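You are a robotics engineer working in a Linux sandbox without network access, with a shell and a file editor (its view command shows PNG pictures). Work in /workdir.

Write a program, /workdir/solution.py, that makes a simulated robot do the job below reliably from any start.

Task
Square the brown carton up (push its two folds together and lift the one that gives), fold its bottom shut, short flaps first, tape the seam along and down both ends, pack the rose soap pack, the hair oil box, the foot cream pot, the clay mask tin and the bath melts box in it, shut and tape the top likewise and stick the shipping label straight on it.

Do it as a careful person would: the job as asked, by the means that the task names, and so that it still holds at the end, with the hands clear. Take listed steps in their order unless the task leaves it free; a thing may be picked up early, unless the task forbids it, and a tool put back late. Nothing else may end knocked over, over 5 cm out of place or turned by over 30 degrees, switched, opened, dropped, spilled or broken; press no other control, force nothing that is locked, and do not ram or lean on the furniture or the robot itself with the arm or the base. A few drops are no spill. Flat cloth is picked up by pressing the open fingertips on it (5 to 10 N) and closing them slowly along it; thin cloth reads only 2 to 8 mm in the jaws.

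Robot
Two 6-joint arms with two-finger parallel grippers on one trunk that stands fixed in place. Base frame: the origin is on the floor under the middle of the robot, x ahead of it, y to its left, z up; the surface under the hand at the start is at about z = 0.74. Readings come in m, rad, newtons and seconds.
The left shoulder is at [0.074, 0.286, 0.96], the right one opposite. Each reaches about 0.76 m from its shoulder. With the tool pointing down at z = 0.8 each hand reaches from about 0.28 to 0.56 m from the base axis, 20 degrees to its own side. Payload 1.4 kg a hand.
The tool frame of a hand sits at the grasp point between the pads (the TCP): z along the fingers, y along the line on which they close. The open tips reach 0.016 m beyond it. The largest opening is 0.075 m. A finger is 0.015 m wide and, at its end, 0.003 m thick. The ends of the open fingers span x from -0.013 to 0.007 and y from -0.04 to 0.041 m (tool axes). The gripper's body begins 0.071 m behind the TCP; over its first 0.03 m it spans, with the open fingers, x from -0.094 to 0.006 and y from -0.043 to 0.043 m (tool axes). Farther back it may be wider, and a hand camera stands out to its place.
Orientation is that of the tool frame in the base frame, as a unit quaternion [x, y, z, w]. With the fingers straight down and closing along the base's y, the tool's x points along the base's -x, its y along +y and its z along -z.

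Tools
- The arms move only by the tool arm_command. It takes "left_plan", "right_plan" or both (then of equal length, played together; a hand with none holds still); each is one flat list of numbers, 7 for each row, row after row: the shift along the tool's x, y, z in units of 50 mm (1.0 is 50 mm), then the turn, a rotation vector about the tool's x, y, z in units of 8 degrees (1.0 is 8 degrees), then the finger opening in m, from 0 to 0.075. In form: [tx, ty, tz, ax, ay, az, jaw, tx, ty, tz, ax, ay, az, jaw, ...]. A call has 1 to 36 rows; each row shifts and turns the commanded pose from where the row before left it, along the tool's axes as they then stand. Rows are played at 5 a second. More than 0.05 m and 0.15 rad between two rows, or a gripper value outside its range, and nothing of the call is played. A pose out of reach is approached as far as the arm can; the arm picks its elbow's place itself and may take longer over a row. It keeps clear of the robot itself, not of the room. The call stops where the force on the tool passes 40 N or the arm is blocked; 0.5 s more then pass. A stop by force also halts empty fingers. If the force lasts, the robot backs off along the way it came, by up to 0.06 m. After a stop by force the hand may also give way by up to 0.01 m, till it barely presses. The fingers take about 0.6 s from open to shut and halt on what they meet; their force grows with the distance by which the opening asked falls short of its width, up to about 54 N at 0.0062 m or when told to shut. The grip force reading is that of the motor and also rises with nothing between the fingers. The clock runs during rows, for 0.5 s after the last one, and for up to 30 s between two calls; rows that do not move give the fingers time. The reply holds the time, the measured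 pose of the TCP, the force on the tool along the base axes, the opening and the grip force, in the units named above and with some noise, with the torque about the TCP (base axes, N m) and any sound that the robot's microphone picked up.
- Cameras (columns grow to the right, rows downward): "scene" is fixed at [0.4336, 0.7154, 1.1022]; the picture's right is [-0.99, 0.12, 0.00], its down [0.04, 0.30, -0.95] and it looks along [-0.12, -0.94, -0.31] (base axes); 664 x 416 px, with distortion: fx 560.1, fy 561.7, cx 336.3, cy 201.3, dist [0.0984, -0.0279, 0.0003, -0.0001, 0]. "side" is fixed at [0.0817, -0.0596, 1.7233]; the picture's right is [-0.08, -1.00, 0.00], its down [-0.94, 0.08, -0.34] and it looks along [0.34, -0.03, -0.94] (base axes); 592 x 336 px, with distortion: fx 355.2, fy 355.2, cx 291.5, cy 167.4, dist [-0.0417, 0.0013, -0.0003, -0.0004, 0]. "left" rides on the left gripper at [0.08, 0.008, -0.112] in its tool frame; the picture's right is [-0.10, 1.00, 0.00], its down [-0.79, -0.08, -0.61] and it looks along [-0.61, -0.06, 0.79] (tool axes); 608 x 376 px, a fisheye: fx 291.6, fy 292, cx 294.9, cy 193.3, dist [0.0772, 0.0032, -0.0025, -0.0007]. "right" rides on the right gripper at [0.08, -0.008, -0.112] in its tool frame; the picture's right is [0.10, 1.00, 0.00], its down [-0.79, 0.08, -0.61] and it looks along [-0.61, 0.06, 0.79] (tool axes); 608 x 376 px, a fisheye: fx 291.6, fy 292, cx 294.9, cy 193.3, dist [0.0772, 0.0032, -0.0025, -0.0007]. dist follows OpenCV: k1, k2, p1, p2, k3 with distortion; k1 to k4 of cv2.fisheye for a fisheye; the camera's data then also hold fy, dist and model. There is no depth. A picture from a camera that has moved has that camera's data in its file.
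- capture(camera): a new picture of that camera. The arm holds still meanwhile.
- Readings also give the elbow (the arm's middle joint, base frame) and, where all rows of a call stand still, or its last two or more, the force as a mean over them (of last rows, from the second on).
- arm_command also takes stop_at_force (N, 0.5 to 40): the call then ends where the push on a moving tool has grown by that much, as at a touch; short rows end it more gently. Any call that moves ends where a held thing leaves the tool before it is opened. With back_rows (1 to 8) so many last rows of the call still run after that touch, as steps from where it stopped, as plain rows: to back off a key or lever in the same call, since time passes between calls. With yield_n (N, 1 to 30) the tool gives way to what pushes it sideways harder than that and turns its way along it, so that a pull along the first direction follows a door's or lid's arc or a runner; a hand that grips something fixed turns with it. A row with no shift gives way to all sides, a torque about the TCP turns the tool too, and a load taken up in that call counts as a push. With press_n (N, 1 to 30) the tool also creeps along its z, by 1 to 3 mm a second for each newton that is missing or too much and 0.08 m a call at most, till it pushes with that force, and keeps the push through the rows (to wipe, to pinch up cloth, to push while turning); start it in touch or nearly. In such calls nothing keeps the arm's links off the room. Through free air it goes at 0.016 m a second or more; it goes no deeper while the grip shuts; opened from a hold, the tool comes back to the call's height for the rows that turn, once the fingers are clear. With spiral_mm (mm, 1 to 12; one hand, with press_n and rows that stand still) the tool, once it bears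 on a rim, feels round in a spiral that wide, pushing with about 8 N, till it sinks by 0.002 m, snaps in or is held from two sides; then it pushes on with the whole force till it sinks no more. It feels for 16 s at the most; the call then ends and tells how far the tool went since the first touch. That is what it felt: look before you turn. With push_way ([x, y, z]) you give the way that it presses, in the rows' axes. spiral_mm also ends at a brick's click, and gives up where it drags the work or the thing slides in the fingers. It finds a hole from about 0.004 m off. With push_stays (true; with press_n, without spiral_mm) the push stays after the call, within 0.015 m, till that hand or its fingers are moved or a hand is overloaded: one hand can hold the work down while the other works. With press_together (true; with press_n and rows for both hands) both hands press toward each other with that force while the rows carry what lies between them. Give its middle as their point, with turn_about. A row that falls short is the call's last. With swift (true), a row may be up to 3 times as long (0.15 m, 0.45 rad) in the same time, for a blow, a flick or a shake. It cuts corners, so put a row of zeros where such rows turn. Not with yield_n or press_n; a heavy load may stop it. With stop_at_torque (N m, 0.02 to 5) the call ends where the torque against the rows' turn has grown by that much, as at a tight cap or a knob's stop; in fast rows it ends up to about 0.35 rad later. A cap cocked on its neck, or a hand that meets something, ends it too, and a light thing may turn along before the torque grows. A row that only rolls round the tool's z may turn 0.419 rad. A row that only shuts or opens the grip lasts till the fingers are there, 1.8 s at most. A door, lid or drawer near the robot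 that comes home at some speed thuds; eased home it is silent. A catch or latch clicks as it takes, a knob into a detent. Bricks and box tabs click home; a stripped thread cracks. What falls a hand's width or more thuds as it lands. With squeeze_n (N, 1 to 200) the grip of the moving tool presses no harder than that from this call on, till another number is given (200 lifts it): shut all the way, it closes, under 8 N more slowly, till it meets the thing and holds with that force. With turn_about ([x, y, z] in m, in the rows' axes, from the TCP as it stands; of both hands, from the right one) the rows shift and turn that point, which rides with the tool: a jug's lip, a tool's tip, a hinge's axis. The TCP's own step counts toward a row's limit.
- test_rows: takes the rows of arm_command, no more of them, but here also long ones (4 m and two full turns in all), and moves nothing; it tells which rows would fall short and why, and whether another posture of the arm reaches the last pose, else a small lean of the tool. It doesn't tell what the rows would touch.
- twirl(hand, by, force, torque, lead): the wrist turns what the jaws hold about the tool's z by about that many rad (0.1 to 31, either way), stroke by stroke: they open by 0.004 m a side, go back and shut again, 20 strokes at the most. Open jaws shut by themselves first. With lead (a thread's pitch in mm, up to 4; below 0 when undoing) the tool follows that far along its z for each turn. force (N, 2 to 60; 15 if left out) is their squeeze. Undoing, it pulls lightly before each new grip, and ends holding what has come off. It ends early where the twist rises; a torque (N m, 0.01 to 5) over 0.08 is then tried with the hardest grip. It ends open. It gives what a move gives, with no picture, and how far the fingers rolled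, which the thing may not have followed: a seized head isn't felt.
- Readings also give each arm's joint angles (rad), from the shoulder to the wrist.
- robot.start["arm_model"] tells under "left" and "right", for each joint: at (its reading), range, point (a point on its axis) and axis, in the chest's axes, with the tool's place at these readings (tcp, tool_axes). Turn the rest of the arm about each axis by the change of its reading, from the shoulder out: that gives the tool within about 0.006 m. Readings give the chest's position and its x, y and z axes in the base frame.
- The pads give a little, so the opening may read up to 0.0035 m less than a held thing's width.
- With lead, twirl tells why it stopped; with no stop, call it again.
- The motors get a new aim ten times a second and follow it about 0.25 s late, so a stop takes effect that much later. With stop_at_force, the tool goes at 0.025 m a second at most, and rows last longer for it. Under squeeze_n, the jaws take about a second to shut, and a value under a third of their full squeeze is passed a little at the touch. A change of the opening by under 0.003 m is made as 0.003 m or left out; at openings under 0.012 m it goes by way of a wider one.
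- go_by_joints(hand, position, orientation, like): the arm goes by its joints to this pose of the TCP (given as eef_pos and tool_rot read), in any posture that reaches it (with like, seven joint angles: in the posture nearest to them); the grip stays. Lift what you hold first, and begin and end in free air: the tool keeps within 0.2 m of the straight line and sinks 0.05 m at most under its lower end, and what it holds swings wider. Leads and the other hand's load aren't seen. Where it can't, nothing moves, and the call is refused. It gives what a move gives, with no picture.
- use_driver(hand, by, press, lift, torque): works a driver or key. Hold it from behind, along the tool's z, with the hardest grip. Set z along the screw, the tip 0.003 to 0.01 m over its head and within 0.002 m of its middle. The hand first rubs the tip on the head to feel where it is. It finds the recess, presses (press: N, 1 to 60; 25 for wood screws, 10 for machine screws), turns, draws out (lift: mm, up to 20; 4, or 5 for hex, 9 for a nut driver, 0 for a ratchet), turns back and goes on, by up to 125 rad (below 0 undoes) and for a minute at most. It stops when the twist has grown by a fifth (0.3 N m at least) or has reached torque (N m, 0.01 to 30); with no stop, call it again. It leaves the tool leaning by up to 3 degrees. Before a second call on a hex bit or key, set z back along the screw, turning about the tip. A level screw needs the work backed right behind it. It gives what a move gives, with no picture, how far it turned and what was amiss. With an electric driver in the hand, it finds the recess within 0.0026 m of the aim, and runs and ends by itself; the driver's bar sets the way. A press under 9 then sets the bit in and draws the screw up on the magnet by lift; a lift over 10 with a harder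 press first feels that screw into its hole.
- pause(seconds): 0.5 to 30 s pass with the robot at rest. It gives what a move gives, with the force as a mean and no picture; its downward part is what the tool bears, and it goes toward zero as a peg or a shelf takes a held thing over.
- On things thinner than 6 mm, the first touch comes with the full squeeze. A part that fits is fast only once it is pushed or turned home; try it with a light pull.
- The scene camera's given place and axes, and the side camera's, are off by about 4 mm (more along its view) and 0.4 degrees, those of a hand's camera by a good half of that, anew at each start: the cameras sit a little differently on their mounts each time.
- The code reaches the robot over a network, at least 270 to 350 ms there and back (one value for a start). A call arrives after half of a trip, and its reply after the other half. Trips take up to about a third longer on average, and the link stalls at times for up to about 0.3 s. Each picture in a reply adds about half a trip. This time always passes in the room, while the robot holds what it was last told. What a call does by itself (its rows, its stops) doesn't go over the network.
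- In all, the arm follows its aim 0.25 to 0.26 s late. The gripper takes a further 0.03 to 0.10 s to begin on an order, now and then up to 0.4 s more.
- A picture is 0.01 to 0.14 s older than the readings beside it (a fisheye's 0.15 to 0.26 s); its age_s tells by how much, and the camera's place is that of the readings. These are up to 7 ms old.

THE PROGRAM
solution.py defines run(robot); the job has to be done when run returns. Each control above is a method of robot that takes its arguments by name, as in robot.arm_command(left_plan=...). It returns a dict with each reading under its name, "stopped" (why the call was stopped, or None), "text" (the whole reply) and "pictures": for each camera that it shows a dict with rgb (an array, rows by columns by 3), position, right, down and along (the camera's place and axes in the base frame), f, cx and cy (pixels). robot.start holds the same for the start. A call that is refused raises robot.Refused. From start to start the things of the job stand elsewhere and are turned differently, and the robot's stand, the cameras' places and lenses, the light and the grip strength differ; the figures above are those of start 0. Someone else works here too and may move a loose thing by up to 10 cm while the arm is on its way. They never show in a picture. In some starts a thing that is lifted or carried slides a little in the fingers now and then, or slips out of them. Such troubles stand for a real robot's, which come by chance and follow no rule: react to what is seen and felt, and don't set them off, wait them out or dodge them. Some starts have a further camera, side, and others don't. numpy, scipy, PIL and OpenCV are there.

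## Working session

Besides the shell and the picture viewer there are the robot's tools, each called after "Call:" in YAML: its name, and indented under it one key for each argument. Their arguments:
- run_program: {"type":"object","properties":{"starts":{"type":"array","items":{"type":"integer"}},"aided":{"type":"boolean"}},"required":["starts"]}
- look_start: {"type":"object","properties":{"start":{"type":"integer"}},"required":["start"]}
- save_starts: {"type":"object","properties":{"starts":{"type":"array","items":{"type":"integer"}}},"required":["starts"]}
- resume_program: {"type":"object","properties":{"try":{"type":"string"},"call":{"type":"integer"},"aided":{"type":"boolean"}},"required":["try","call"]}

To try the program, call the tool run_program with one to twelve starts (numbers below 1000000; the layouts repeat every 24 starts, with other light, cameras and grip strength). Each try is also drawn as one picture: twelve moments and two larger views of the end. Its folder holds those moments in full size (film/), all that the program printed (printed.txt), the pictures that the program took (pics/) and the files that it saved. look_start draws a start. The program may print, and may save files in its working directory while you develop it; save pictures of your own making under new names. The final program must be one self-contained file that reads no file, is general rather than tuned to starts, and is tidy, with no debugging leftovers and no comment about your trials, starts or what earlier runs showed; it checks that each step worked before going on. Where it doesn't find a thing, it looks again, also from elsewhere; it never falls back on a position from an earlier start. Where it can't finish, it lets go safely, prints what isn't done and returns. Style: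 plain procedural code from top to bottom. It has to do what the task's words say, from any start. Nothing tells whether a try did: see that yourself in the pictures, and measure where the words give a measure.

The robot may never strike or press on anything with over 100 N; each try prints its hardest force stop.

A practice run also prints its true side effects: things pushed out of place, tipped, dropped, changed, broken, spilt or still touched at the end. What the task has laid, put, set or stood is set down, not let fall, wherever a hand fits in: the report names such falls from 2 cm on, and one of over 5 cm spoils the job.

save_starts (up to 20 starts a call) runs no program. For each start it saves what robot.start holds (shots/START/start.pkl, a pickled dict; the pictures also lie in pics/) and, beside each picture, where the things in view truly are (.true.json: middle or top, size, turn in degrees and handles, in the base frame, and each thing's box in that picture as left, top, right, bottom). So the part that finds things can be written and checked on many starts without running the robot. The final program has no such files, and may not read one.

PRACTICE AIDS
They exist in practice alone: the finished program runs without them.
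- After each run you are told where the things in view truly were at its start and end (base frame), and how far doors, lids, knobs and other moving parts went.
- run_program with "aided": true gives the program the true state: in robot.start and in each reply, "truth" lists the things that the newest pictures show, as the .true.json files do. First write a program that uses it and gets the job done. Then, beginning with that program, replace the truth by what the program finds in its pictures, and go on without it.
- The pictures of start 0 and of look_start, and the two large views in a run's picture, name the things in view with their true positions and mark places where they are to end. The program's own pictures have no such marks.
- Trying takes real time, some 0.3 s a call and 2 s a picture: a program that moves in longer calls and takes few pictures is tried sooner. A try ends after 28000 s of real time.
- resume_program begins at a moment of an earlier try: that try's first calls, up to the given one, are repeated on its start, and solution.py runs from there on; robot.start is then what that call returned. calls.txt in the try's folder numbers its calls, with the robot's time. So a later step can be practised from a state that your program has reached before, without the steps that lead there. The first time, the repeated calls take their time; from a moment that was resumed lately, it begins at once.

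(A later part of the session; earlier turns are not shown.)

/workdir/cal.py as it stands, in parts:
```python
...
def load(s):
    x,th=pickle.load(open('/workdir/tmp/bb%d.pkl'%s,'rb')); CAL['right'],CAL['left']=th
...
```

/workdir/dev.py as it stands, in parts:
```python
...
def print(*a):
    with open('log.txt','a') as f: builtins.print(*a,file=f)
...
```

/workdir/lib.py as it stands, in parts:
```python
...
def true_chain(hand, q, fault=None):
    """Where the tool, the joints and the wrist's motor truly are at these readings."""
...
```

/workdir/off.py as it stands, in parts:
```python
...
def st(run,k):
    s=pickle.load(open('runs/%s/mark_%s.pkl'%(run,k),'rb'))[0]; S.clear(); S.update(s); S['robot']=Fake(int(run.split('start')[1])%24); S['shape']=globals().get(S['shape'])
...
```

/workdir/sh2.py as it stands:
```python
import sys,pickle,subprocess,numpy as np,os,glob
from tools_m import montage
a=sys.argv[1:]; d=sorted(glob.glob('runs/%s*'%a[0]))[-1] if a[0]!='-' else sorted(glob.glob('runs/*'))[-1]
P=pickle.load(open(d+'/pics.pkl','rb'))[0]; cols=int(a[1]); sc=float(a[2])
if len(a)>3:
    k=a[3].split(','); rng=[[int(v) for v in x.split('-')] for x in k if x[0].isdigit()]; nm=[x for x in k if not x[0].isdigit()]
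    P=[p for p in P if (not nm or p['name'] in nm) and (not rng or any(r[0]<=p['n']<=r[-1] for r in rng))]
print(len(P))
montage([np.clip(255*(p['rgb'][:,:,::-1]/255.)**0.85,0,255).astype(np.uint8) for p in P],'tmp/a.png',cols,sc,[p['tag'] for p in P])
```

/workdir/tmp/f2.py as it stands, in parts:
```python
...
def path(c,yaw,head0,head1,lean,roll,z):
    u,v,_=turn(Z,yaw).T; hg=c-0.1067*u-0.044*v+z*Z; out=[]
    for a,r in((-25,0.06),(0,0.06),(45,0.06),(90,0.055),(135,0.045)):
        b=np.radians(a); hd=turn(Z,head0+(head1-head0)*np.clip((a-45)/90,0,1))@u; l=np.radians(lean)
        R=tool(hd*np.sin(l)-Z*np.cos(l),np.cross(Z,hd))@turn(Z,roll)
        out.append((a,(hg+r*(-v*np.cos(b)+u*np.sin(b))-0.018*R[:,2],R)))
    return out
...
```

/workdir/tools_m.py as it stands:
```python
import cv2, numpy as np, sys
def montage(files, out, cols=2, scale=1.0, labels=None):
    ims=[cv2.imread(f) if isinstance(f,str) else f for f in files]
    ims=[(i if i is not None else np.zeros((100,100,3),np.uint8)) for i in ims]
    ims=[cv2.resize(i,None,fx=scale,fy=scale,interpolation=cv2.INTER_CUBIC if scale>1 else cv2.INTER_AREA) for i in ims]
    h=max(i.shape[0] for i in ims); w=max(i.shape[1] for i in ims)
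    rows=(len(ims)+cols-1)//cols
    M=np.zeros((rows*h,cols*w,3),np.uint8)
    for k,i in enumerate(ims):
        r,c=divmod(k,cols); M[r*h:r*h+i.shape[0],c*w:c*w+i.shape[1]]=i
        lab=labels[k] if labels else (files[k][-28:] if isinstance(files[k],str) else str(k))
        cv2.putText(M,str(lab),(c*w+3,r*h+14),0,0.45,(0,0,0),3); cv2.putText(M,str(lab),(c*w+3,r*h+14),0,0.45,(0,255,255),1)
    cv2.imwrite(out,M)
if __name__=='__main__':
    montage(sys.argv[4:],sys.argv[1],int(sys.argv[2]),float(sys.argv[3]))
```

```bash
cd /workdir; cat > tmp/mv.py <<'E'
import sys,pickle,glob,numpy as np
sys.path.insert(0,'/workdir')
from off import *
run,mark,a,b=sys.argv[1],sys.argv[2],int(sys.argv[3]),int(sys.argv[4])
st(run,mark)
import lib
M=pickle.load(open(sorted(glob.glob('runs/%s*'%run))[-1]+'/moves.pkl','rb'))
for n,h,p,trim,q,w,_ in M:
    if a<=n<=b:
        T=lib.true_chain(h,p[-1])[0]; P=lib.true_chain(h,q)[0]
        print(n,h,len(p),'aim',np.round(1000*T[:3,3]).astype(int),'is',np.round(1000*P[:3,3]).astype(int),'trim',np.round(np.degrees(trim),1))
E
python3 tmp/mv.py 111_start67 ready5 270 322; python3 sh2.py 111_start67 3 0.7 275-312
```

```text
272 left 13 aim [ 389 -108  998] is [ 389 -109  997] trim [ 0.   0.6 -0.4  0.8  0.4 -0.5]
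273 left 1 aim [ 401 -125  990] is [ 400 -124  990] trim [ 0.   0.6 -0.4  0.8  0.4 -0.5]
274 left 12 aim [370 -77 866] is [ 400 -121  917] trim [ 0.   0.6 -0.4  0.8  0.4 -0.5]
278 right 11 aim [ 428 -530  904] is [ 429 -531  905] trim [-0.2 -0.2 -0.2 -0.5 -0.3 -0.5]
282 right 8 aim [ 465 -611  852] is [ 467 -616  858] trim [-0.2 -0.2 -0.2 -0.5 -0.3 -0.5]
286 right 8 aim [ 464 -611  762] is [ 464 -613  766] trim [-0.2 -0.2 -0.2 -0.5 -0.3 -0.5]
287 right 2 aim [ 464 -611  762] is [ 467 -614  762] trim [-0.1  0.3 -0.5 -0.5 -0.   0.4]
288 right 2 aim [ 464 -611  762] is [ 466 -612  761] trim [ 0.   0.   0.  -0.2  0.3  0.6]
290 right 4 aim [ 482 -631  763] is [ 483 -635  763] trim [ 0.   0.   0.  -0.2  0.3  0.6]
291 right 2 aim [ 482 -631  763] is [ 481 -632  763] trim [-0.   0.7 -1.3  1.7 -0.9 -1.1]
292 right 2 aim [ 482 -631  763] is [ 482 -630  761] trim [-0.1  0.5 -0.9  1.3 -1.4 -0.9]
294 right 3 aim [ 466 -640  815] is [ 466 -638  808] trim [-0.1  0.5 -0.9  1.3 -1.4 -0.9]
295 right 30 aim [ 483 -631  852] is [ 481 -627  852] trim [-0.1  0.5 -0.9  1.3 -1.4 -0.9]
299 right 8 aim [ 482 -630  762] is [ 480 -625  766] trim [-0.1  0.5 -0.9  1.3 -1.4 -0.9]
300 right 2 aim [ 482 -630  762] is [ 483 -629  762] trim [-0.   0.3 -0.  -0.6 -0.6  0.4]
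301 right 2 aim [ 482 -630  762] is [ 483 -631  762] trim [ 0.1  0.2 -0.1 -0.4  0.1  0.5]
303 right 4 aim [ 482 -630  862] is [ 485 -637  857] trim [ 0.1  0.2 -0.1 -0.4  0.1  0.5]
304 right 29 aim [ 572 -360 1126] is [ 575 -364 1130] trim [ 0.1  0.2 -0.1 -0.4  0.1  0.5]
305 right 2 aim [ 572 -360 1126] is [ 573 -361 1122] trim [ 0.3 -0.1  0.7 -0.2 -0.3 -0.1]
306 right 2 aim [ 572 -360 1126] is [ 572 -360 1123] trim [ 0.3 -0.3  0.7 -0.4 -0.7 -0.1]
311 right 4 aim [ 567 -351 1048] is [ 564 -346 1041] trim [ 0.3 -0.3  0.7 -0.4 -0.7 -0.1]
312 right 2 aim [ 567 -351 1048] is [ 570 -349 1049] trim [ 0.  -0.8  1.1 -2.3 -0.5  0.8]
313 right 2 aim [ 567 -351 1048] is [ 569 -350 1050] trim [-0.1 -0.8  0.9 -1.2 -0.3  0.7]
314 left 5 aim [348 -43 836] is [ 402 -116  907] trim [ 0.   0.6 -0.4  0.8  0.4 -0.5]
315 right 1 aim [ 563 -345 1048] is [ 561 -345 1036] trim [ 0.2 -0.3  0.2 -0.9  0.6  0.3]
316 right 2 aim [ 569 -345 1054] is [ 566 -345 1040] trim [ 0.2  0.3 -0.2  0.9  0.9  0.3]
317 right 1 aim [ 572 -344 1058] is [ 570 -345 1044] trim [ 0.2  0.3 -0.2  0.9  0.9  0.3]
318 right 1 aim [ 569 -339 1059] is [ 567 -339 1043] trim [ 0.2 -0.3  0.2 -0.2  0.9  0.3]
319 right 3 aim [ 559 -323 1058] is [ 564 -332 1046] trim [ 0.2 -0.3  0.2  0.9 -0.9  0.3]
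320 right 3 aim [ 548 -311 1054] is [ 555 -322 1041] trim [ 0.2 -0.3  0.2  0.9 -0.9  0.3]
321 right 2 aim [ 548 -311 1062] is [ 556 -321 1052] trim [ 0.2 -0.2 -0.2  0.9 -0.8  0.3]
322 right 2 aim [ 547 -312 1071] is [ 555 -323 1063] trim [-0.1 -0.3 -0.2  0.9 -0.9 -0.1]
16
```

View /workdir/tmp/a.png

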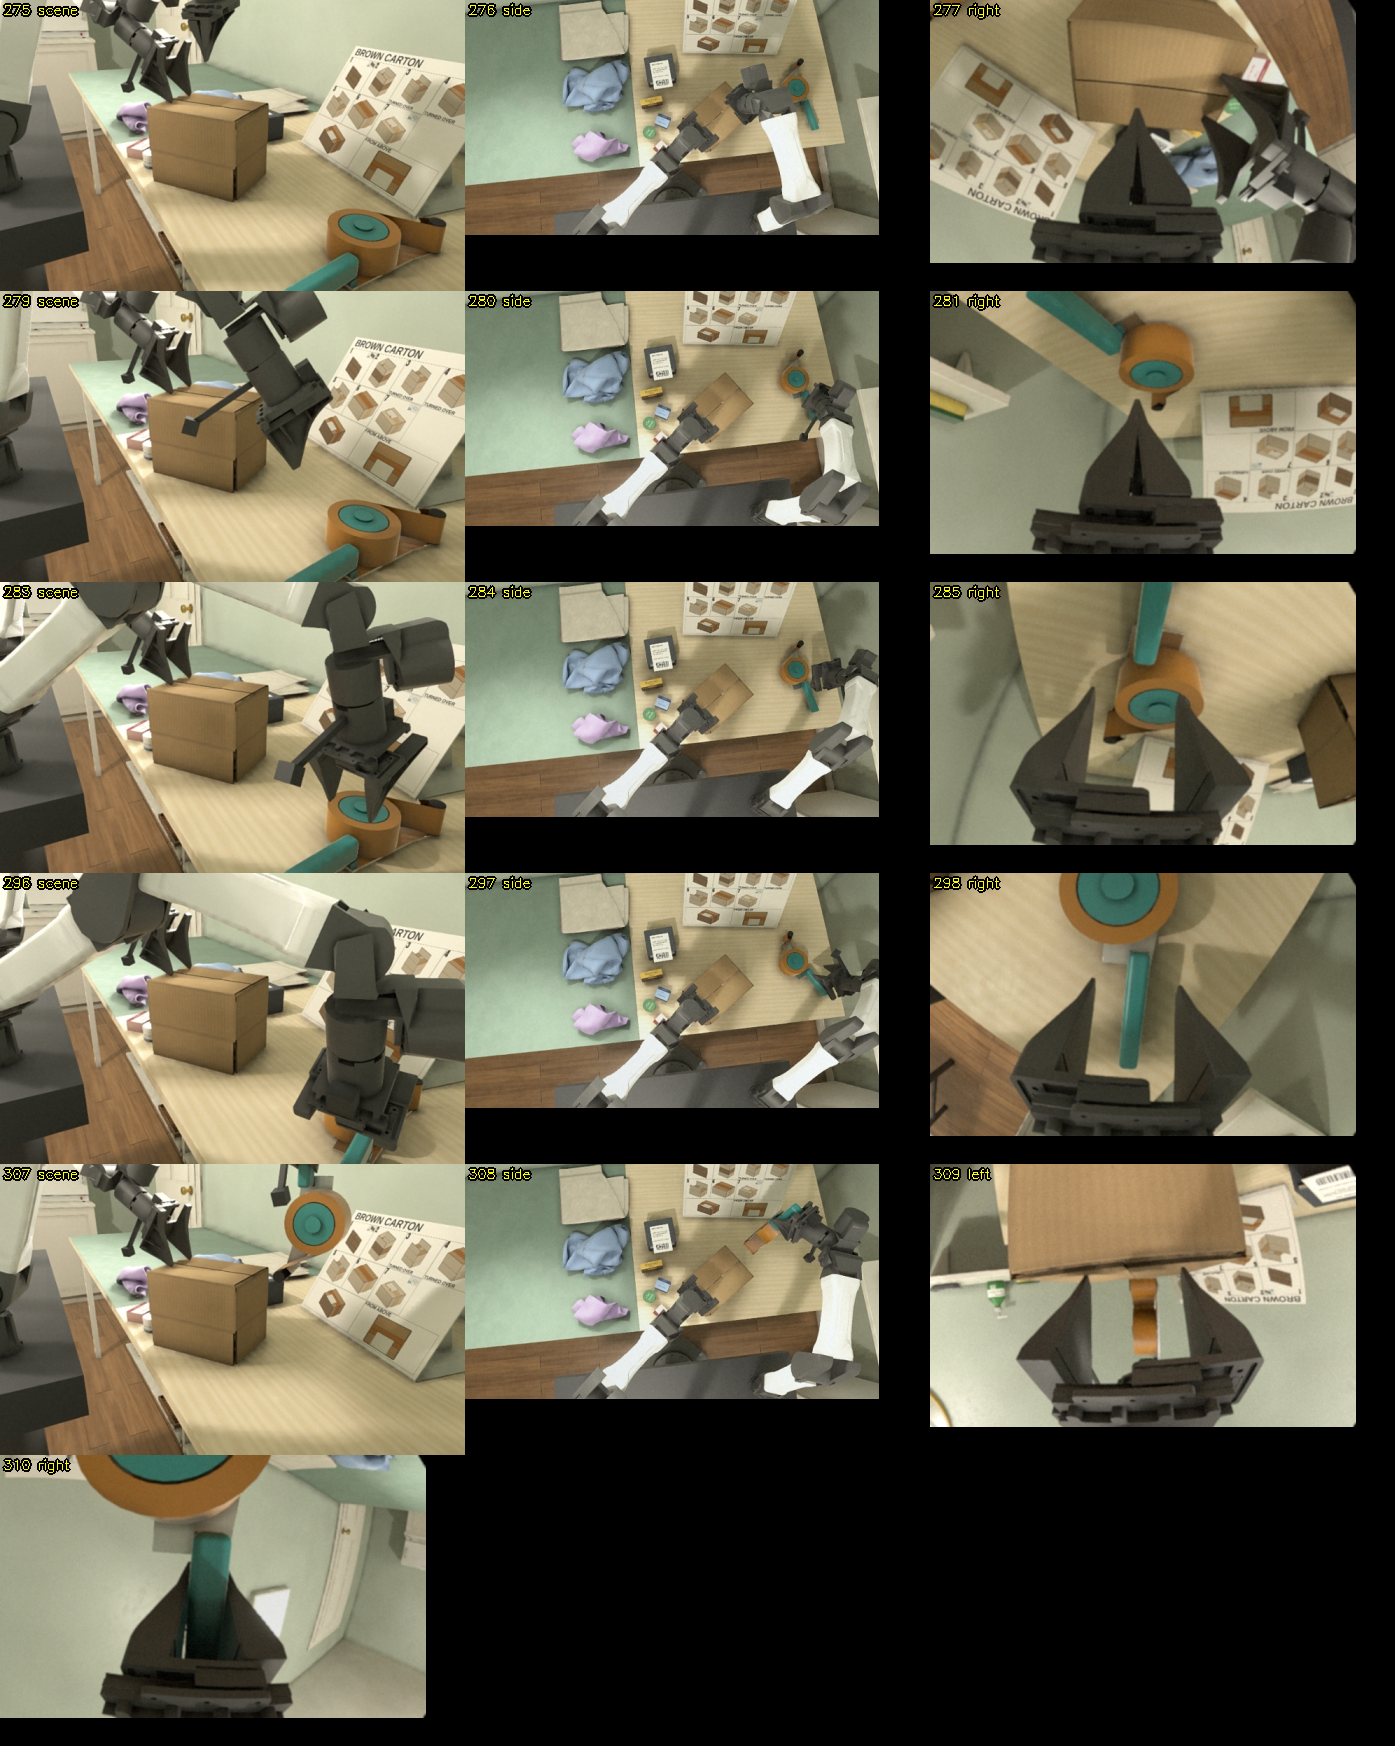

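```bash
cd /workdir; grep -v "^travel\|roll \|calibrate\|held\|choose" runs/111_start70/log.txt | cut -c1-200 | awk "/^== 2 /{p=1} /^== 4 /{p=0} !p"; cat src/p9e_turn.py; cat runs/111_start70/printed.txt | tail -20 | cut -c1-300
```

```text
found carton [  0.432  -0.28  -79.42 ] 0.75 
found card [ 0.758 -0.257 -6.617] 0.72 
found gun [ 0.681 -0.609 20.147] 0.61 
table [ 0.292 -0.765  0.12 ]
found label [ 0.547  0.027 -0.465] 0.72 err 0 1 yaw -0.5
found rose soap pack [ 0.39   0.014 91.371] 0.75 err -1 0 yaw 0.4
found hair oil box [ 0.48   0.063 90.424] 0.74 err 0 0 yaw 0.4
found foot cream pot [ 0.338 -0.07  -0.   ] 0.74 err -1 0 yaw -10.0
found clay mask tin [ 0.513 -0.08  -0.   ] 0.59 err -1 -1 yaw -0.0
found bath melts box [ 0.601 -0.118 42.842] 0.65 err 1 -1 yaw -1.2
== 0 at call 57 t=177 find the things
gather bath melts box 0.009 shift_good ('right', array([  0.584,  -0.13 , 330.   ]))
   seen bath melts box [ 0.599 -0.12  43.008] edges 0.82 err -1 -3 yaw -1.0
   [74] STOPPED touch
   off [3. 1. 2.]
gather clay mask tin 0.006 shift_good ('left', array([  0.342,   0.09 , 270.   ]))
   seen clay mask tin [ 0.512 -0.08  -0.   ] edges 0.68 err -2 -1 yaw -0.0
   seen clay mask tin [ 0.533 -0.076 -0.   ] edges 0.69 err -1 -2 yaw 21.0
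   seen clay mask tin [ 0.532 -0.075 -0.   ] edges 0.77 err -2 -1 yaw 21.0
   seen clay mask tin [ 0.532 -0.075 -0.   ] edges 0.44 err -23 -6 yaw 33.0
   seen clay mask tin [ 0.554 -0.072 -0.   ] edges 0.78 err -1 -3 yaw 33.0
TROUBLE [110] the clay mask tin has been moved to a tight place
gather clay mask tin 0.015 drag_good ('right', array([ 0.464, -0.072, -0.   ]))
   seen clay mask tin [ 0.553 -0.072 -0.   ] edges 0.68 err -2 -3 yaw 33.0
[119] dragged t=308 | l 245 423 1030 F 0 0 0 w74.6 | r 471 -74 784 F 5 1 9 w0.0
   seen clay mask tin [ 0.467 -0.074 -0.   ] edges 0.61 err -2 1 yaw 33.0
gather clay mask tin 0.006 shift_good ('left', array([  0.342,   0.09 , 270.   ]))
   seen clay mask tin [ 0.469 -0.075 -0.   ] edges 0.66 err 0 0 yaw 33.0
   [139] STOPPED touch
   off [ 2. -5.  1.]
gather hair oil box 0.014 drag_good ('left', array([ 0.493,  0.095, 90.424]))
   seen hair oil box [ 0.479  0.065 91.574] edges 0.71 err -1 2 yaw 1.6
[151] dragged t=367 | l 468 49 771 F 3 -3 -2 w0.0 | r 242 -423 1028 F -1 0 -1 w0.0
   seen hair oil box [ 0.488  0.097 97.477] edges 0.58 err -4 24 yaw -0.5
   seen hair oil box [ 0.491  0.072 97.98 ] edges 0.75 err -1 -1 yaw -0.0
gather hair oil box 0.004 drag_good ('left', array([ 0.468,  0.017, 97.98 ]))
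   seen hair oil box [ 0.491  0.072 96.654] edges 0.77 err -1 -1 yaw -1.3
[163] dragged t=386 | l 490 67 775 F 1 0 0 w0.0 | r 242 -423 1028 F 0 1 0 w0.0
   seen hair oil box [  0.471   0.019 100.296] edges 0.75 err 1 0 yaw -1.7
gather hair oil box 0.015 drag_good ('left', array([  0.471,  -0.041, 100.296]))
   seen hair oil box [  0.469   0.017 101.688] edges 0.81 err -1 -2 yaw -0.3
[175] dragged t=409 | l 469 4 781 F -2 3 2 w0.0 | r 242 -423 1028 F 0 1 -1 w0.0
   seen hair oil box [ 0.466 -0.05  88.217] edges 0.76 err 0 -2 yaw 1.2
== 1 at call 179 t=410 bring the goods within reach
   seen [  0.432  -0.279 -79.812] 0.78 err -1 -2 yaw -0.8 sh 2
   [189] STOPPED touch
   13 N gap 3.9
   16 N gap 18.2
   seen [  0.435  -0.274 -80.382  18.402] 0.75 err 0 -2 yaw -0.4 sh 17
== crack2 at call 207 t=453 
   seen [  0.434  -0.274 -80.259  17.944] 0.71 err -1 -2 yaw -0.3 sh 17
   [216] STOPPED touch
[221] 99 t=478 | l 395 -155 753 F -4 2 3 w0.0 | r 445 -357 885 F 4 -1 2 w0.0
[222] pressed t=480 | l 395 -155 753 F -2 3 2 w0.0 | r 444 -358 886 F 1 -1 10 w0.0
[223] left off t=483 | l 392 -114 876 F 3 -3 0 w0.0 | r 441 -353 880 F -1 -1 3 w0.0
[225] deep t=492 | l 242 419 1031 F 2 0 1 w0.0 | r 430 -281 850 F -4 -3 2 w0.0
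   seen [  0.437  -0.255 -78.937  88.108] 0.67 err 0 -2 yaw 0.1 sh 88
== 4 at call 354 t=737 fold the long bottom flaps
[359] astride t=753 | l 350 -162 917 F 0 1 17 w69.9 | r 385 -275 1030 F -1 0 0 w0.0
   seen [  0.407  -0.232 -51.775  89.659  90.084  87.32   91.257  85.969] 0.81 err 0 -1 yaw 0.2 sh 89
   seen gun [ 0.68  -0.611 19.201] edges 0.62 err 145 -2 yaw 0.2
   seen gun [ 0.68  -0.611 19.208] edges 0.62 err 145 -2 yaw 0.2
   seen gun [ 0.68  -0.611 19.175] 0.62 err 145 -2 yaw 0.2
   seen gun [ 0.68  -0.612 19.464] edges 0.73 err 145 -3 yaw 0.5
== ready5 at call 379 t=781 
   seen gun [ 0.624 -0.604 21.472] edges 0.67 err 146 3 yaw -1.5
   in hand [ 0.006 -0.     0.001  0.233 -0.718  0.255] 0.67
   wall is off by -2.8
[416] half t=843 | l 346 -162 908 F 0 -1 25 w69.9 | r 409 -228 1126 F 1 -1 4 w21.8
holder [(0.025, 33, array([ -0.02,   1.3 ,   1.  , -25.  ])), (0.025, 24, array([ -0.02,   1.3 ,   1.  , -25.  ])), (0.025, 15, array([ -0.02,   1.3 ,   1.  , -25.  ]))]
== end5 at call 428 t=869 
   wall is off by 4.3
   [451] heard: snap
   in hand [ 0.007 -0.001 -0.     0.822 -0.972 -1.247] 0.59
[469] laid t=944 | l 246 417 1027 F 0 0 0 w9.9 | r 432 -648 765 F -1 2 3 w21.8
   whole True
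   seen [  0.411  -0.234 -52.441  89.874  90.952  90.147  91.361  90.   ] 0.66 err 2 -5 yaw -0.4 sh 88
== 5 at call 478 t=953 tape the bottom
   seen [  0.408  -0.232 -52.601  90.694  89.017  86.206  89.969  89.935] 0.70 err -1 -2 yaw -0.6 sh 88
   UNREACHABLE right [-18.  51.  64.  88.  44. -48.] -0.01
   UNREACHABLE right [-19.  44.  64.  88.  38. -45.] -0.02
   UNREACHABLE right [-17.  47.  61.  87.  39. -43.] -0.00
[491] down t=985 | l 348 -118 835 F -1 3 2 w50.0 | r 490 -317 850 F -5 1 0 w0.0
   seen [  0.42   -0.224 -52.234  90.734] 0.75 err 1 -4 yaw -0.2 sh 88
== 6 at call 496 t=987 turn the carton over
   seen [  0.42   -0.225 -51.936  90.716] 0.82 err 1 -5 yaw 0.1 sh 88
[506] pinch t=1013 | l 327 -245 932 F 1 1 2 w4.8 | r 236 -419 1028 F 0 1 0 w0.0
part 0
[507] hanging t=1018 | l 409 -175 953 F 0 0 1 w2.7 | r 236 -419 1028 F -1 -1 1 w0.0
[509] down t=1021 | l 438 -168 891 F 0 0 2 w2.7 | r 236 -419 1028 F 0 0 0 w0.0
   seen [  0.393  -0.244 -60.84   92.548   0.153  -1.053  -3.524  -1.208] 0.81 err 2 -3 yaw -0.8 sh 88
[518] long spread t=1035 | l 469 -153 880 F -6 4 3 w2.7 | r 333 -324 891 F 3 -1 4 w2.7
   seen [  0.397  -0.244 -58.443  91.443  -3.821  -0.036 -20.205  -0.173] 0.77 err 1 -2 yaw -0.4 sh 88 bT=-3 fT=-16
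   seen [  0.395  -0.243 -57.787  91.828  -3.86   -3.683 -25.274  -4.106] 0.11 err 139 -143 yaw 41.2 sh 88 bT=-3 fT=-12
   searched [  0.299  -0.273 -87.152  88.234 -13.708  -0.92  -12.766 -14.13 ] 0.23 err 54 -209 yaw 11.8 sh 88 bT=-3 fT=-12
   [535] heard: thud
   seen [  0.399  -0.247 -59.094  91.76   -5.498   0.106 -31.517  -8.259] 0.11 err 142 -155 yaw -85.1 sh 88 bT=-3 fT=-14
   searched [  0.274  -0.363  -3.681  90.998   0.328  -4.121 -15.8     0.765] 0.13 err -45 -235 yaw -29.7 sh 88 bT=-3 fT=-14
   seen [  0.402  -0.246 -57.431  89.469  -7.073  -1.371 -25.916  -5.811] 0.12 err 143 -147 yaw -46.4 sh 88 bT=-3 fT=-16
   searched [  0.402  -0.246 -57.431  89.469  -7.073  -1.371 -25.916  -5.811] 0.12 err 143 -147 yaw -46.4 sh 88 bT=-3 fT=-16
TROUBLE [546] the carton is not seen
   seen [  0.398  -0.234 -57.14   90.214 -20.153  16.703 -19.462 -13.077] 0.14 err 263 -621 yaw -74.1 sh 88 bT=-3 fT=-2
   searched [  0.273  -0.183 -49.637 103.265   0.653   9.553  -2.474  18.523] 0.24 err 131 -561 yaw -66.6 sh 88 bT=-3 fT=-2
   seen [  0.395  -0.24  -59.149  92.938  -9.455  19.098 -15.554 -13.991] 0.11 err 261 -626 yaw -73.1 sh 88 bT=-3
   searched [  0.236  -0.338 -90.75   86.27    3.087   4.267 -40.074   3.293] 0.16 err 114 -765 yaw 75.3 sh 88 bT=-3
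   seen [  0.399  -0.235 -58.49   79.74   -9.589  -4.909 -26.473 -32.237] 0.11 err 263 -623 yaw -72.5 sh 88 bT=-3
   searched [  0.236  -0.323  18.296 101.908   3.19    8.667   0.954  -4.844] 0.12 err 9 -681 yaw 4.3 sh 88 bT=-3
# ------------------------------------------------------- turning the carton over

def on_end_wall(hand, angle, gap=0.0, rise=0.0, push=0):
    """Fingertips on an end wall of the carton that has tipped away by an angle."""
    u = axes()[0]
    depth = (HALF_HEIGHT + FLAP) * cos(angle) + (HALF_WIDTH + BOARD + 0.02) * sin(angle)
    point = at(-SIDE[hand] * (HALF_LENGTH + BOARD + gap), angle / 90 * 0.04 - 0.02, depth + rise)
    if hand == "left":
        return touch(hand, point, turn(u, 38 - angle) @ from_left(55), (-0.008, 0), push * u)
    return reaching(hand, point, leaning(36, 25), push=-push * u)


def tip_over():
    """Hold the carton between its end walls and lay it on its far wall."""
    def both(*steps, **options):
        return move(*[[on_end_wall(hand, *step) for step in steps] for hand in HANDS], **options)

    if S["shape"] is lying:
        return
    approach(lambda: {hand: on_end_wall(hand, 0, 0.035, 0.04) for hand in HANDS}, 0.0)
    S["jaw"]["left"] = 0.05
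    both((0, 0.025), (0, 0.008))
    settle(*HANDS)
    both((0, 0, 0, 3), (0, 0, 0, 11), step=0.005)
    both(*[(angle, 0, 0.022, 11) for angle in range(0, 46, 15)], step=0.012)
    both(*[(angle, 0, 0.022, 11) for angle in range(60, 91, 15)], step=0.012)
    both((90, 0, -0.003, 11), (90, 0, -0.003, 2), step=0.005)
    #D show("down"); tru()
    both((90, 0.03), (90, 0.045, 0.07))
    S["lower"] = (90, 90, 90, 90)
    expect(lying, *at(0, 0.02, 0)[:2], S["places"]["carton"][2], 90)
    see_carton(*HANDS)


Trouble: the clay mask tin has been moved to a tight place.
Trouble: the carton is not seen.
Not done: open its top, pack the rose soap pack, pack the hair oil box, pack the foot cream pot, pack the clay mask tin, pack the bath melts box, fold the short top flaps, fold the long top flaps, tape the top, stick the label on, put the tape gun back, draw the hands back.
```

View /workdir/runs/111_start70/film.png

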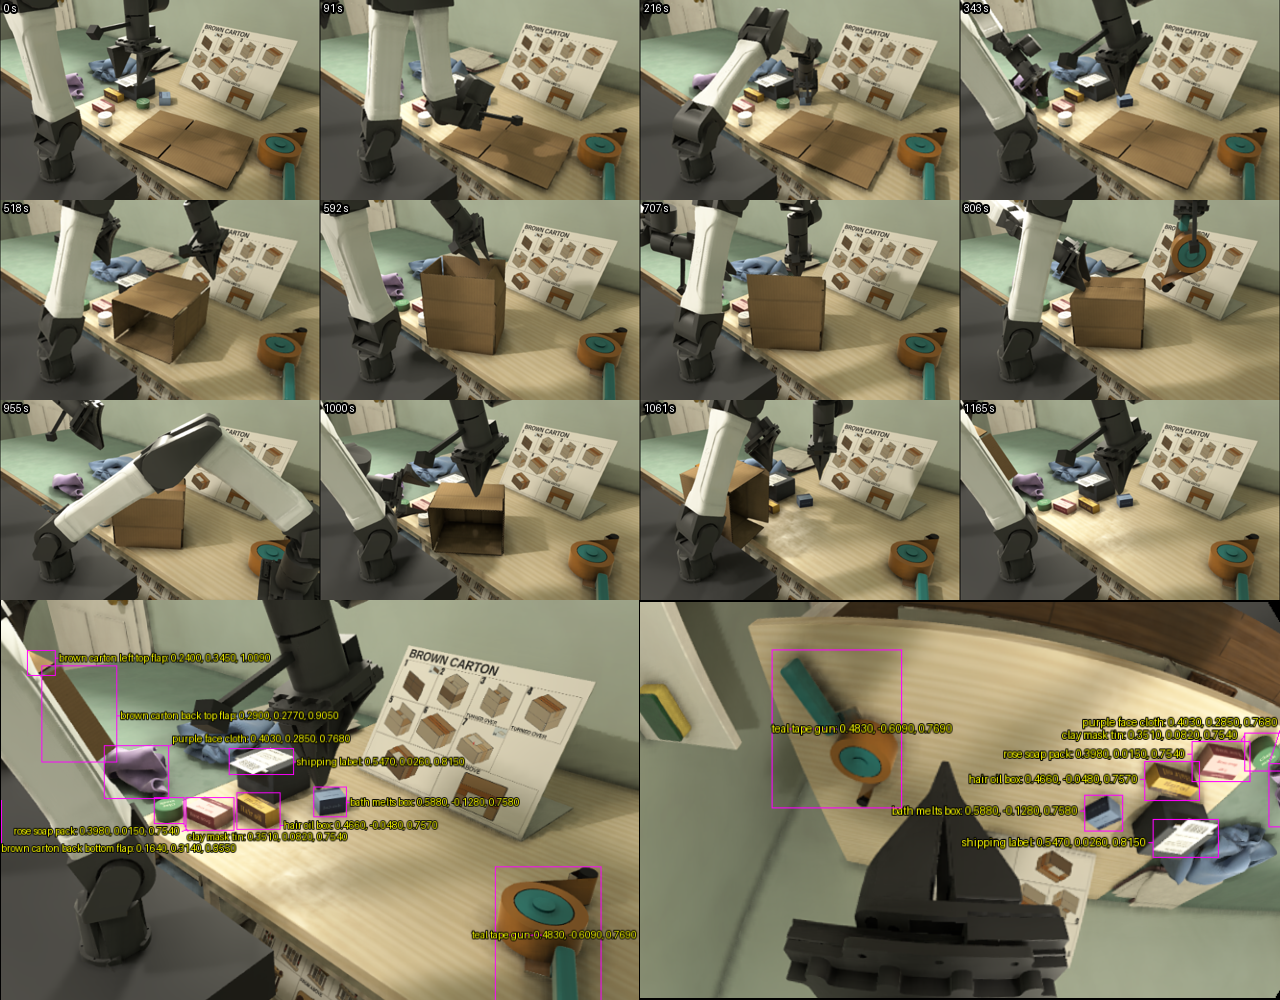

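```bash
cd /workdir; awk "/long spread/{p=1} /TROUBLE .546/{p=0} p" runs/111_start70/log.txt | cut -c1-200; python3 tmp/mv.py 111_start70 6 509 540; python3 sh2.py 111_start70 3 0.75 509-534
```

```text
[518] long spread t=1035 | l 469 -153 880 F -6 4 3 w2.7 | r 333 -324 891 F 3 -1 4 w2.7
   seen [  0.397  -0.244 -58.443  91.443  -3.821  -0.036 -20.205  -0.173] 0.77 err 1 -2 yaw -0.4 sh 88 bT=-3 fT=-16
travel right 2 corners 13 rows
travel left 3 corners 19 rows
   seen [  0.395  -0.243 -57.787  91.828  -3.86   -3.683 -25.274  -4.106] 0.11 err 139 -143 yaw 41.2 sh 88 bT=-3 fT=-12
   searched [  0.299  -0.273 -87.152  88.234 -13.708  -0.92  -12.766 -14.13 ] 0.23 err 54 -209 yaw 11.8 sh 88 bT=-3 fT=-12
choose left viewing [ 0.  0. 35.] ease 0.030
travel left 2 corners 4 rows
   [535] heard: thud
travel left 2 corners 4 rows
choose right viewing [  0. -25.  35.] ease 0.029
travel right 2 corners 8 rows
travel right 2 corners 8 rows
   seen [  0.399  -0.247 -59.094  91.76   -5.498   0.106 -31.517  -8.259] 0.11 err 142 -155 yaw -85.1 sh 88 bT=-3 fT=-14
   searched [  0.274  -0.363  -3.681  90.998   0.328  -4.121 -15.8     0.765] 0.13 err -45 -235 yaw -29.7 sh 88 bT=-3 fT=-14
choose left viewing [ 0.  0. 35.] ease 0.025
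travel left 2 corners 6 rows
travel left 2 corners 6 rows
choose right viewing [ 0.  0. 35.] ease 0.020
travel right 3 corners 13 rows
travel right 3 corners 12 rows
   seen [  0.402  -0.246 -57.431  89.469  -7.073  -1.371 -25.916  -5.811] 0.12 err 143 -147 yaw -46.4 sh 88 bT=-3 fT=-16
   searched [  0.402  -0.246 -57.431  89.469  -7.073  -1.371 -25.916  -5.811] 0.12 err 143 -147 yaw -46.4 sh 88 bT=-3 fT=-16
509 left 7 aim [ 443 -165  891] is [ 438 -168  891] trim [ 0.1  0.3 -0.   0.5 -0.5 -0.5]
513 right 12 aim [ 345 -316  958] is [ 339 -317  959] trim [-0.  -0.5  0.7  0.1  0.5 -0.1]
514 right 3 aim [ 345 -316  893] is [ 337 -316  894] trim [-0.  -0.5  0.7  0.1  0.5 -0.1]
515 right 2 aim [ 345 -316  893] is [ 346 -317  891] trim [ 0.   0.1  0.1 -0.8  0.2  0.4]
516 right 2 aim [ 345 -316  893] is [ 348 -317  892] trim [ 0.1  0.1 -0.2 -0.2 -0.1  0.4]
518 left 9 aim [ 470 -150  877] is [ 469 -153  880] trim [ 0.1  0.3 -0.   0.5 -0.5 -0.5]
518 right 9 aim [ 332 -324  891] is [ 333 -324  891] trim [ 0.1  0.1 -0.2 -0.2 -0.1  0.4]
520 left 4 aim [ 458 -157  886] is [ 456 -162  888] trim [ 0.1  0.3 -0.   0.5 -0.5 -0.5]
520 right 4 aim [ 338 -320  892] is [ 339 -321  892] trim [ 0.1  0.1 -0.2 -0.2 -0.1  0.4]
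522 right 4 aim [ 327 -326  966] is [ 333 -328  964] trim [ 0.1  0.1 -0.2 -0.2 -0.1  0.4]
524 left 4 aim [431 -91 923] is [432 -93 917] trim [ 0.1  0.3 -0.   0.5 -0.5 -0.5]
529 right 13 aim [ 441 -319  968] is [ 444 -318  969] trim [ 0.1  0.1 -0.2 -0.2 -0.1  0.4]
530 left 19 aim [ 350 -167  969] is [ 361 -179  978] trim [ 0.1  0.3 -0.   0.5 -0.5 -0.5]
535 left 4 aim [ 322 -122 1025] is [ 340 -135 1031] trim [ 0.1  0.3 -0.   0.5 -0.5 -0.5]
537 left 4 aim [ 350 -167  969] is [ 355 -167  968] trim [ 0.1  0.3 -0.   0.5 -0.5 -0.5]
538 right 8 aim [ 279 -325 1025] is [ 278 -325 1025] trim [ 0.1  0.1 -0.2 -0.2 -0.1  0.4]
540 right 8 aim [ 441 -319  968] is [ 444 -317  969] trim [ 0.1  0.1 -0.2 -0.2 -0.1  0.4]
11
```

View /workdir/tmp/a.png

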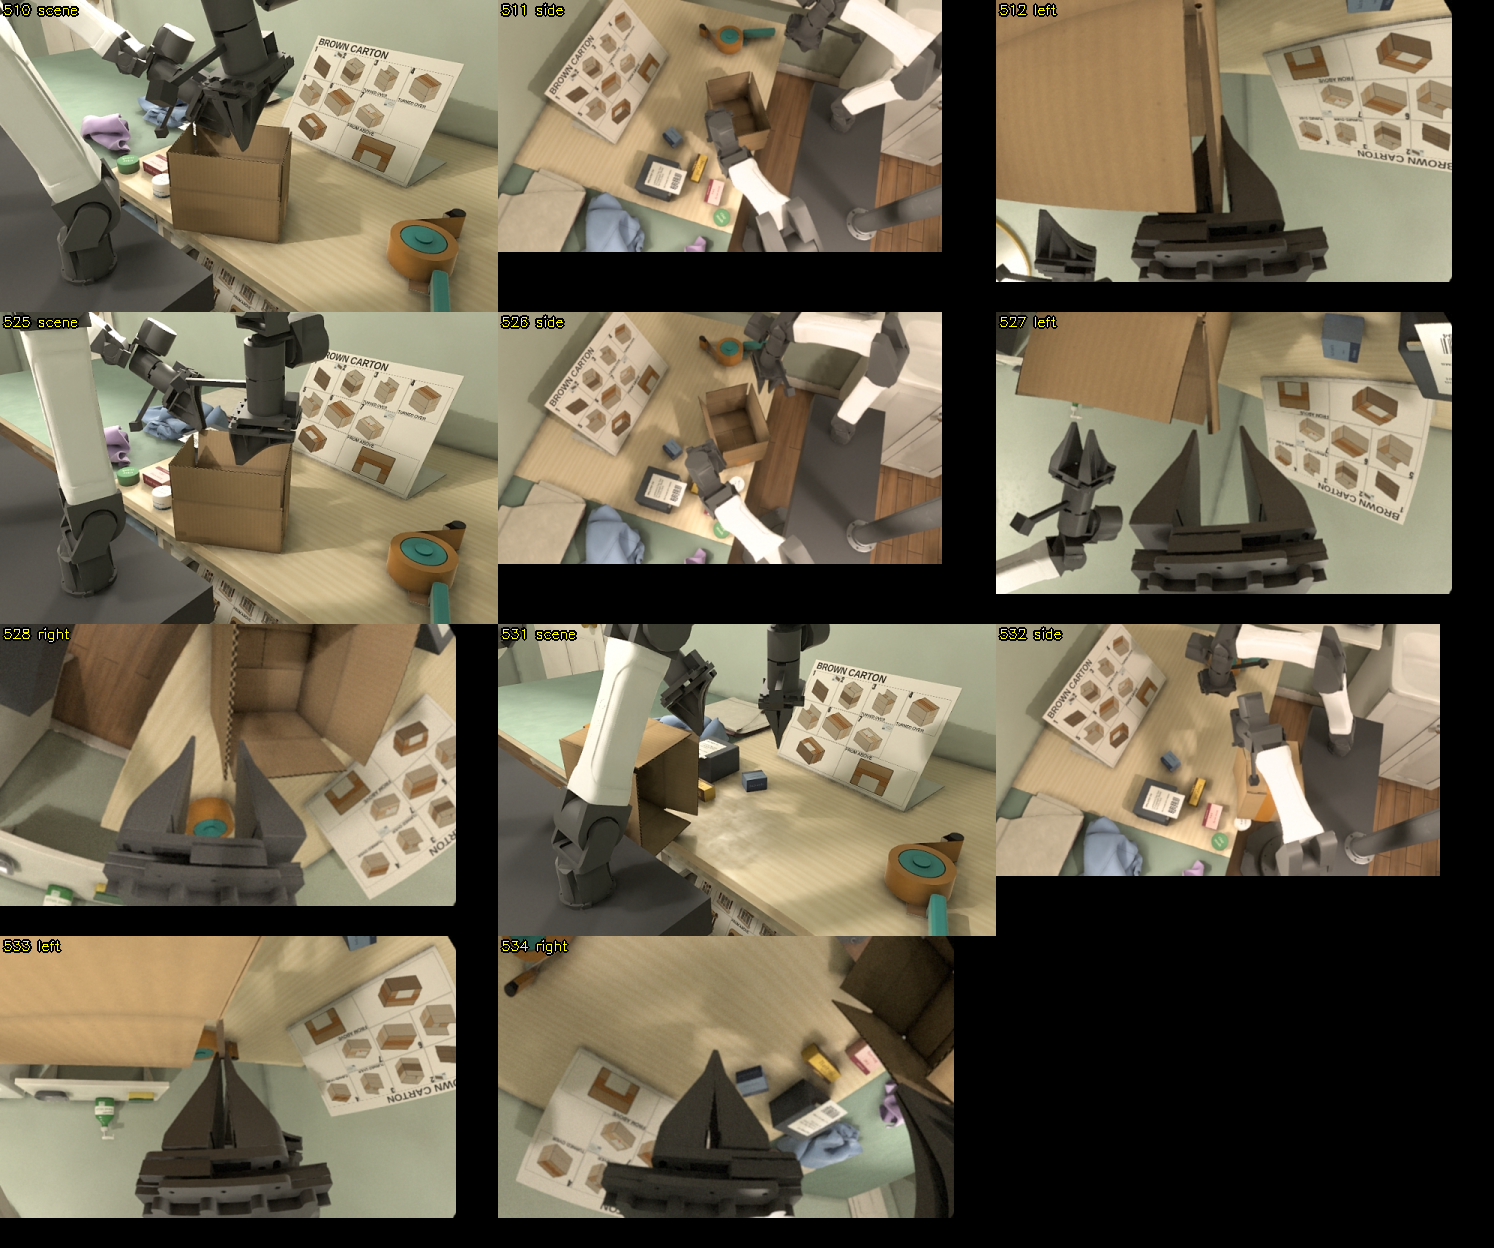

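```bash
cd /workdir; grep -v "^travel\|roll \|calibrate\|held\|choose" runs/111_start72/log.txt | cut -c1-200 | awk "/^== 3 /{p=1} /^== 5 /{p=0} /^== 12 /{p=1} p"; cat runs/111_start72/printed.txt | tail -20 | cut -c1-300
```

```text
== 3 at call 177 t=429 fold the short bottom flaps
   seen [  0.38   -0.184 -57.757  88.125  -0.298  78.247  -9.352  74.088] 0.67 err -1 -2 yaw -0.8 sh 87 bB=-10 lB=74 rB=78
[193] chord t=458 | l 401 -61 960 F 2 -1 1 w2.6 | r 346 -141 927 F 1 0 2 w0.0
   seen [  0.38   -0.182 -56.764  86.648  -0.202  89.888  89.151  89.436] 0.73 err 0 1 yaw 0.2 sh 87
   seen [  0.38   -0.184 -57.625  88.187  -3.615  90.862  92.061  90.976] 0.67 err -1 -2 yaw -0.6 sh 87
   seen [  0.388  -0.177 -56.411  89.46   50.237  87.791  53.329  87.92 ] 0.75 err 0 1 yaw 0.6 sh 88 bB=52 fB=51 lB=88 rB=88
== 4 at call 230 t=514 fold the long bottom flaps
[235] astride t=532 | l 306 -51 871 F -1 1 2 w70.1 | r 363 -217 1030 F -1 0 0 w0.0
   seen [  0.387  -0.176 -56.545  87.499  52.407  87.791  91.823  86.89 ] 0.69 err -1 2 yaw 0.5 sh 88 bB=53 fB=51 lB=88 rB=88
[246] astride t=546 | l 305 -52 868 F 0 0 1 w70.1 | r 363 -217 1030 F 0 0 0 w0.0
   seen [  0.398  -0.203 -51.42   89.49   46.548  90.386  50.31   87.686] 0.76 err 0 0 yaw -0.4 sh 88 bB=49 fB=47 lB=87 rB=87
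TROUBLE [253] the long flaps do not stay down
   seen [  0.409  -0.226 -48.631  89.84   42.438  83.599  49.661  87.903] 0.79 err 0 1 yaw 0.4 sh 89 bB=48 fB=45 lB=87 rB=87
   seen [  0.408  -0.227 -48.725  89.723  46.469  84.769  48.758  86.078] 0.73 err -1 -1 yaw 0.3 sh 89 bB=48 fB=45 lB=87 rB=87
   seen [  0.377  -0.171 -58.457  89.28   47.44   83.75   49.346  85.415] 0.67 err -1 -2 yaw -0.5 sh 89 bB=48 fB=45 lB=86 rB=87
[277] astride t=599 | l 327 -92 916 F 0 0 18 w69.6 | r 240 -418 1030 F 0 0 0 w0.0
   seen [  0.379  -0.169 -58.495  89.306  90.519  85.197  89.371  84.979] 0.80 err 1 1 yaw -0.5 sh 89
   seen gun [ 0.553 -0.529 18.51 ] edges 0.63 err 148 -5 yaw -0.5
   seen gun [ 0.553 -0.53  18.445] edges 0.69 err 148 -6 yaw -0.6
== ready5 at call 296 t=623 
   seen gun [ 0.556 -0.495 21.894] edges 0.73 err 148 3 yaw -0.1
   in hand [ 0.004 -0.     0.    -0.253 -1.144  1.05 ] 0.61
   wall is off by 1.0
[334] half t=684 | l 323 -86 909 F 0 1 27 w69.6 | r 387 -174 1124 F 1 -1 5 w21.8
holder [(0.025, 33, array([ -0.085,   1.3  ,   1.   , -50.   ])), (0.025, 24, array([ -0.085,   1.3  ,   1.   , -50.   ])), (0.024, 15, array([ -0.085,   1.3  ,   1.   , -50.   ]))]
== end5 at call 346 t=709 
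   wall is off by 3.7
   [369] heard: snap
   in hand [ 0.004 -0.001 -0.     0.265 -1.925 -0.494] 0.78
[384] laid t=775 | l 241 418 1027 F 0 0 0 w9.9 | r 365 -537 762 F -1 -1 1 w21.8
   whole True
   seen [  0.38   -0.168 -58.317  89.024  88.622  90.     90.396  90.   ] 0.66 err 1 2 yaw -0.3 sh 89
== 12 at call 636 t=1207 pack the bath melts box
   seen [  0.386  -0.248 -60.041  90.293  -1.868 -35.175 -18.923 -37.636] 0.70 err 0 2 yaw -0.0 sh 89 bT=-3 fT=-18 lT=-37 rT=-35
[645] deep t=1228 | l 352 -187 823 F 3 -5 2 w0.0 | r 416 -304 825 F -1 2 4 w0.0
   seen [  0.386  -0.25  -60.299  90.597  -4.867  75.569 -21.223  73.378] 0.81 err 0 0 yaw -0.3 sh 89 bT=-3 fT=-18 lT=74 rT=74
== 13 at call 651 t=1241 fold the short top flaps
   seen [  0.384  -0.253 -61.131  91.918  -2.956  77.013 -17.467  74.782] 0.69 err -1 -4 yaw -1.1 sh 89 bT=-3 fT=-18 lT=74 rT=74
[665] chord t=1267 | l 412 -130 883 F 0 1 0 w2.6 | r 353 -209 853 F -4 0 3 w0.0
   seen [  0.382  -0.252 -61.281  90.56   -4.107  90.     92.024  90.097] 0.81 err 1 -1 yaw -0.3 sh 89 bT=-4
   seen [  0.382  -0.253 -61.224  91.011  -3.952  92.87   94.362  91.143] 0.74 err 0 -3 yaw -0.2 sh 89 bT=-4
   seen [  0.384  -0.25  -61.55   89.861  52.458  91.466  53.273  87.274] 0.77 err -1 0 yaw 0.4 sh 89 bT=51 fT=52 lT=87 rT=87
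== 14 at call 702 t=1324 fold the long top flaps
[706] astride t=1337 | l 328 -151 830 F -6 11 27 w70.1 | r 364 -287 956 F 1 0 0 w0.0
   seen [  0.389  -0.26  -61.825  89.814  55.488  91.466  93.556  87.379] 0.74 err -1 -1 yaw 0.2 sh 89 bT=51 fT=52 lT=87 rT=87
[718] astride t=1353 | l 316 -129 793 F 0 1 2 w70.2 | r 364 -287 956 F 0 0 0 w0.0
   seen [  0.399  -0.287 -61.214  90.449  45.193  91.466  95.495  87.441] 0.72 err -1 -2 yaw -0.2 sh 89 bT=40 fT=41 lT=86 rT=86
TROUBLE [725] the long flaps do not stay down
   seen [  0.41   -0.308 -62.188  90.864  40.505  91.489  95.175  87.098] 0.83 err 0 -2 yaw -0.2 sh 89 bT=39 fT=41 lT=86 rT=86
[733] astride t=1386 | l 362 -220 840 F 0 0 18 w70.2 | r 244 -420 1030 F 0 -1 1 w0.0
   seen [  0.409  -0.308 -62.053  90.614  90.877  91.489  90.58   87.098] 0.83 err 0 -2 yaw -0.1 sh 89
   seen gun [ 0.556 -0.495 21.715] edges 0.64 err 148 4 yaw -0.3
== ready15 at call 740 t=1391 
   seen gun [ 0.556 -0.496 21.884] edges 0.67 err 148 3 yaw -0.1
   in hand [0.007 0.    0.    0.262 0.506 0.714] 0.64
   wall is off by -33.9
[784] half t=1460 | l 366 -234 853 F -1 1 6 w70.2 | r 414 -277 1047 F 4 -4 -2 w21.8
holder [(0.015, 33, array([ -0.02,   1.3 ,   1.  , -25.  ])), (-0.005, 24, array([-0.02,  1.3 ,  0.6 ,  0.  ])), (-0.017, 15, array([-0.02,  1.3 ,  0.6 ,  0.  ]))]
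TROUBLE [791] the roller has run off the lid
   [792] heard: snap
Trouble: the long flaps do not stay down.
Trouble: the long flaps do not stay down.
Trouble: the roller has run off the lid.
Not done: tape the top, stick the label on, put the tape gun back, draw the hands back.
```

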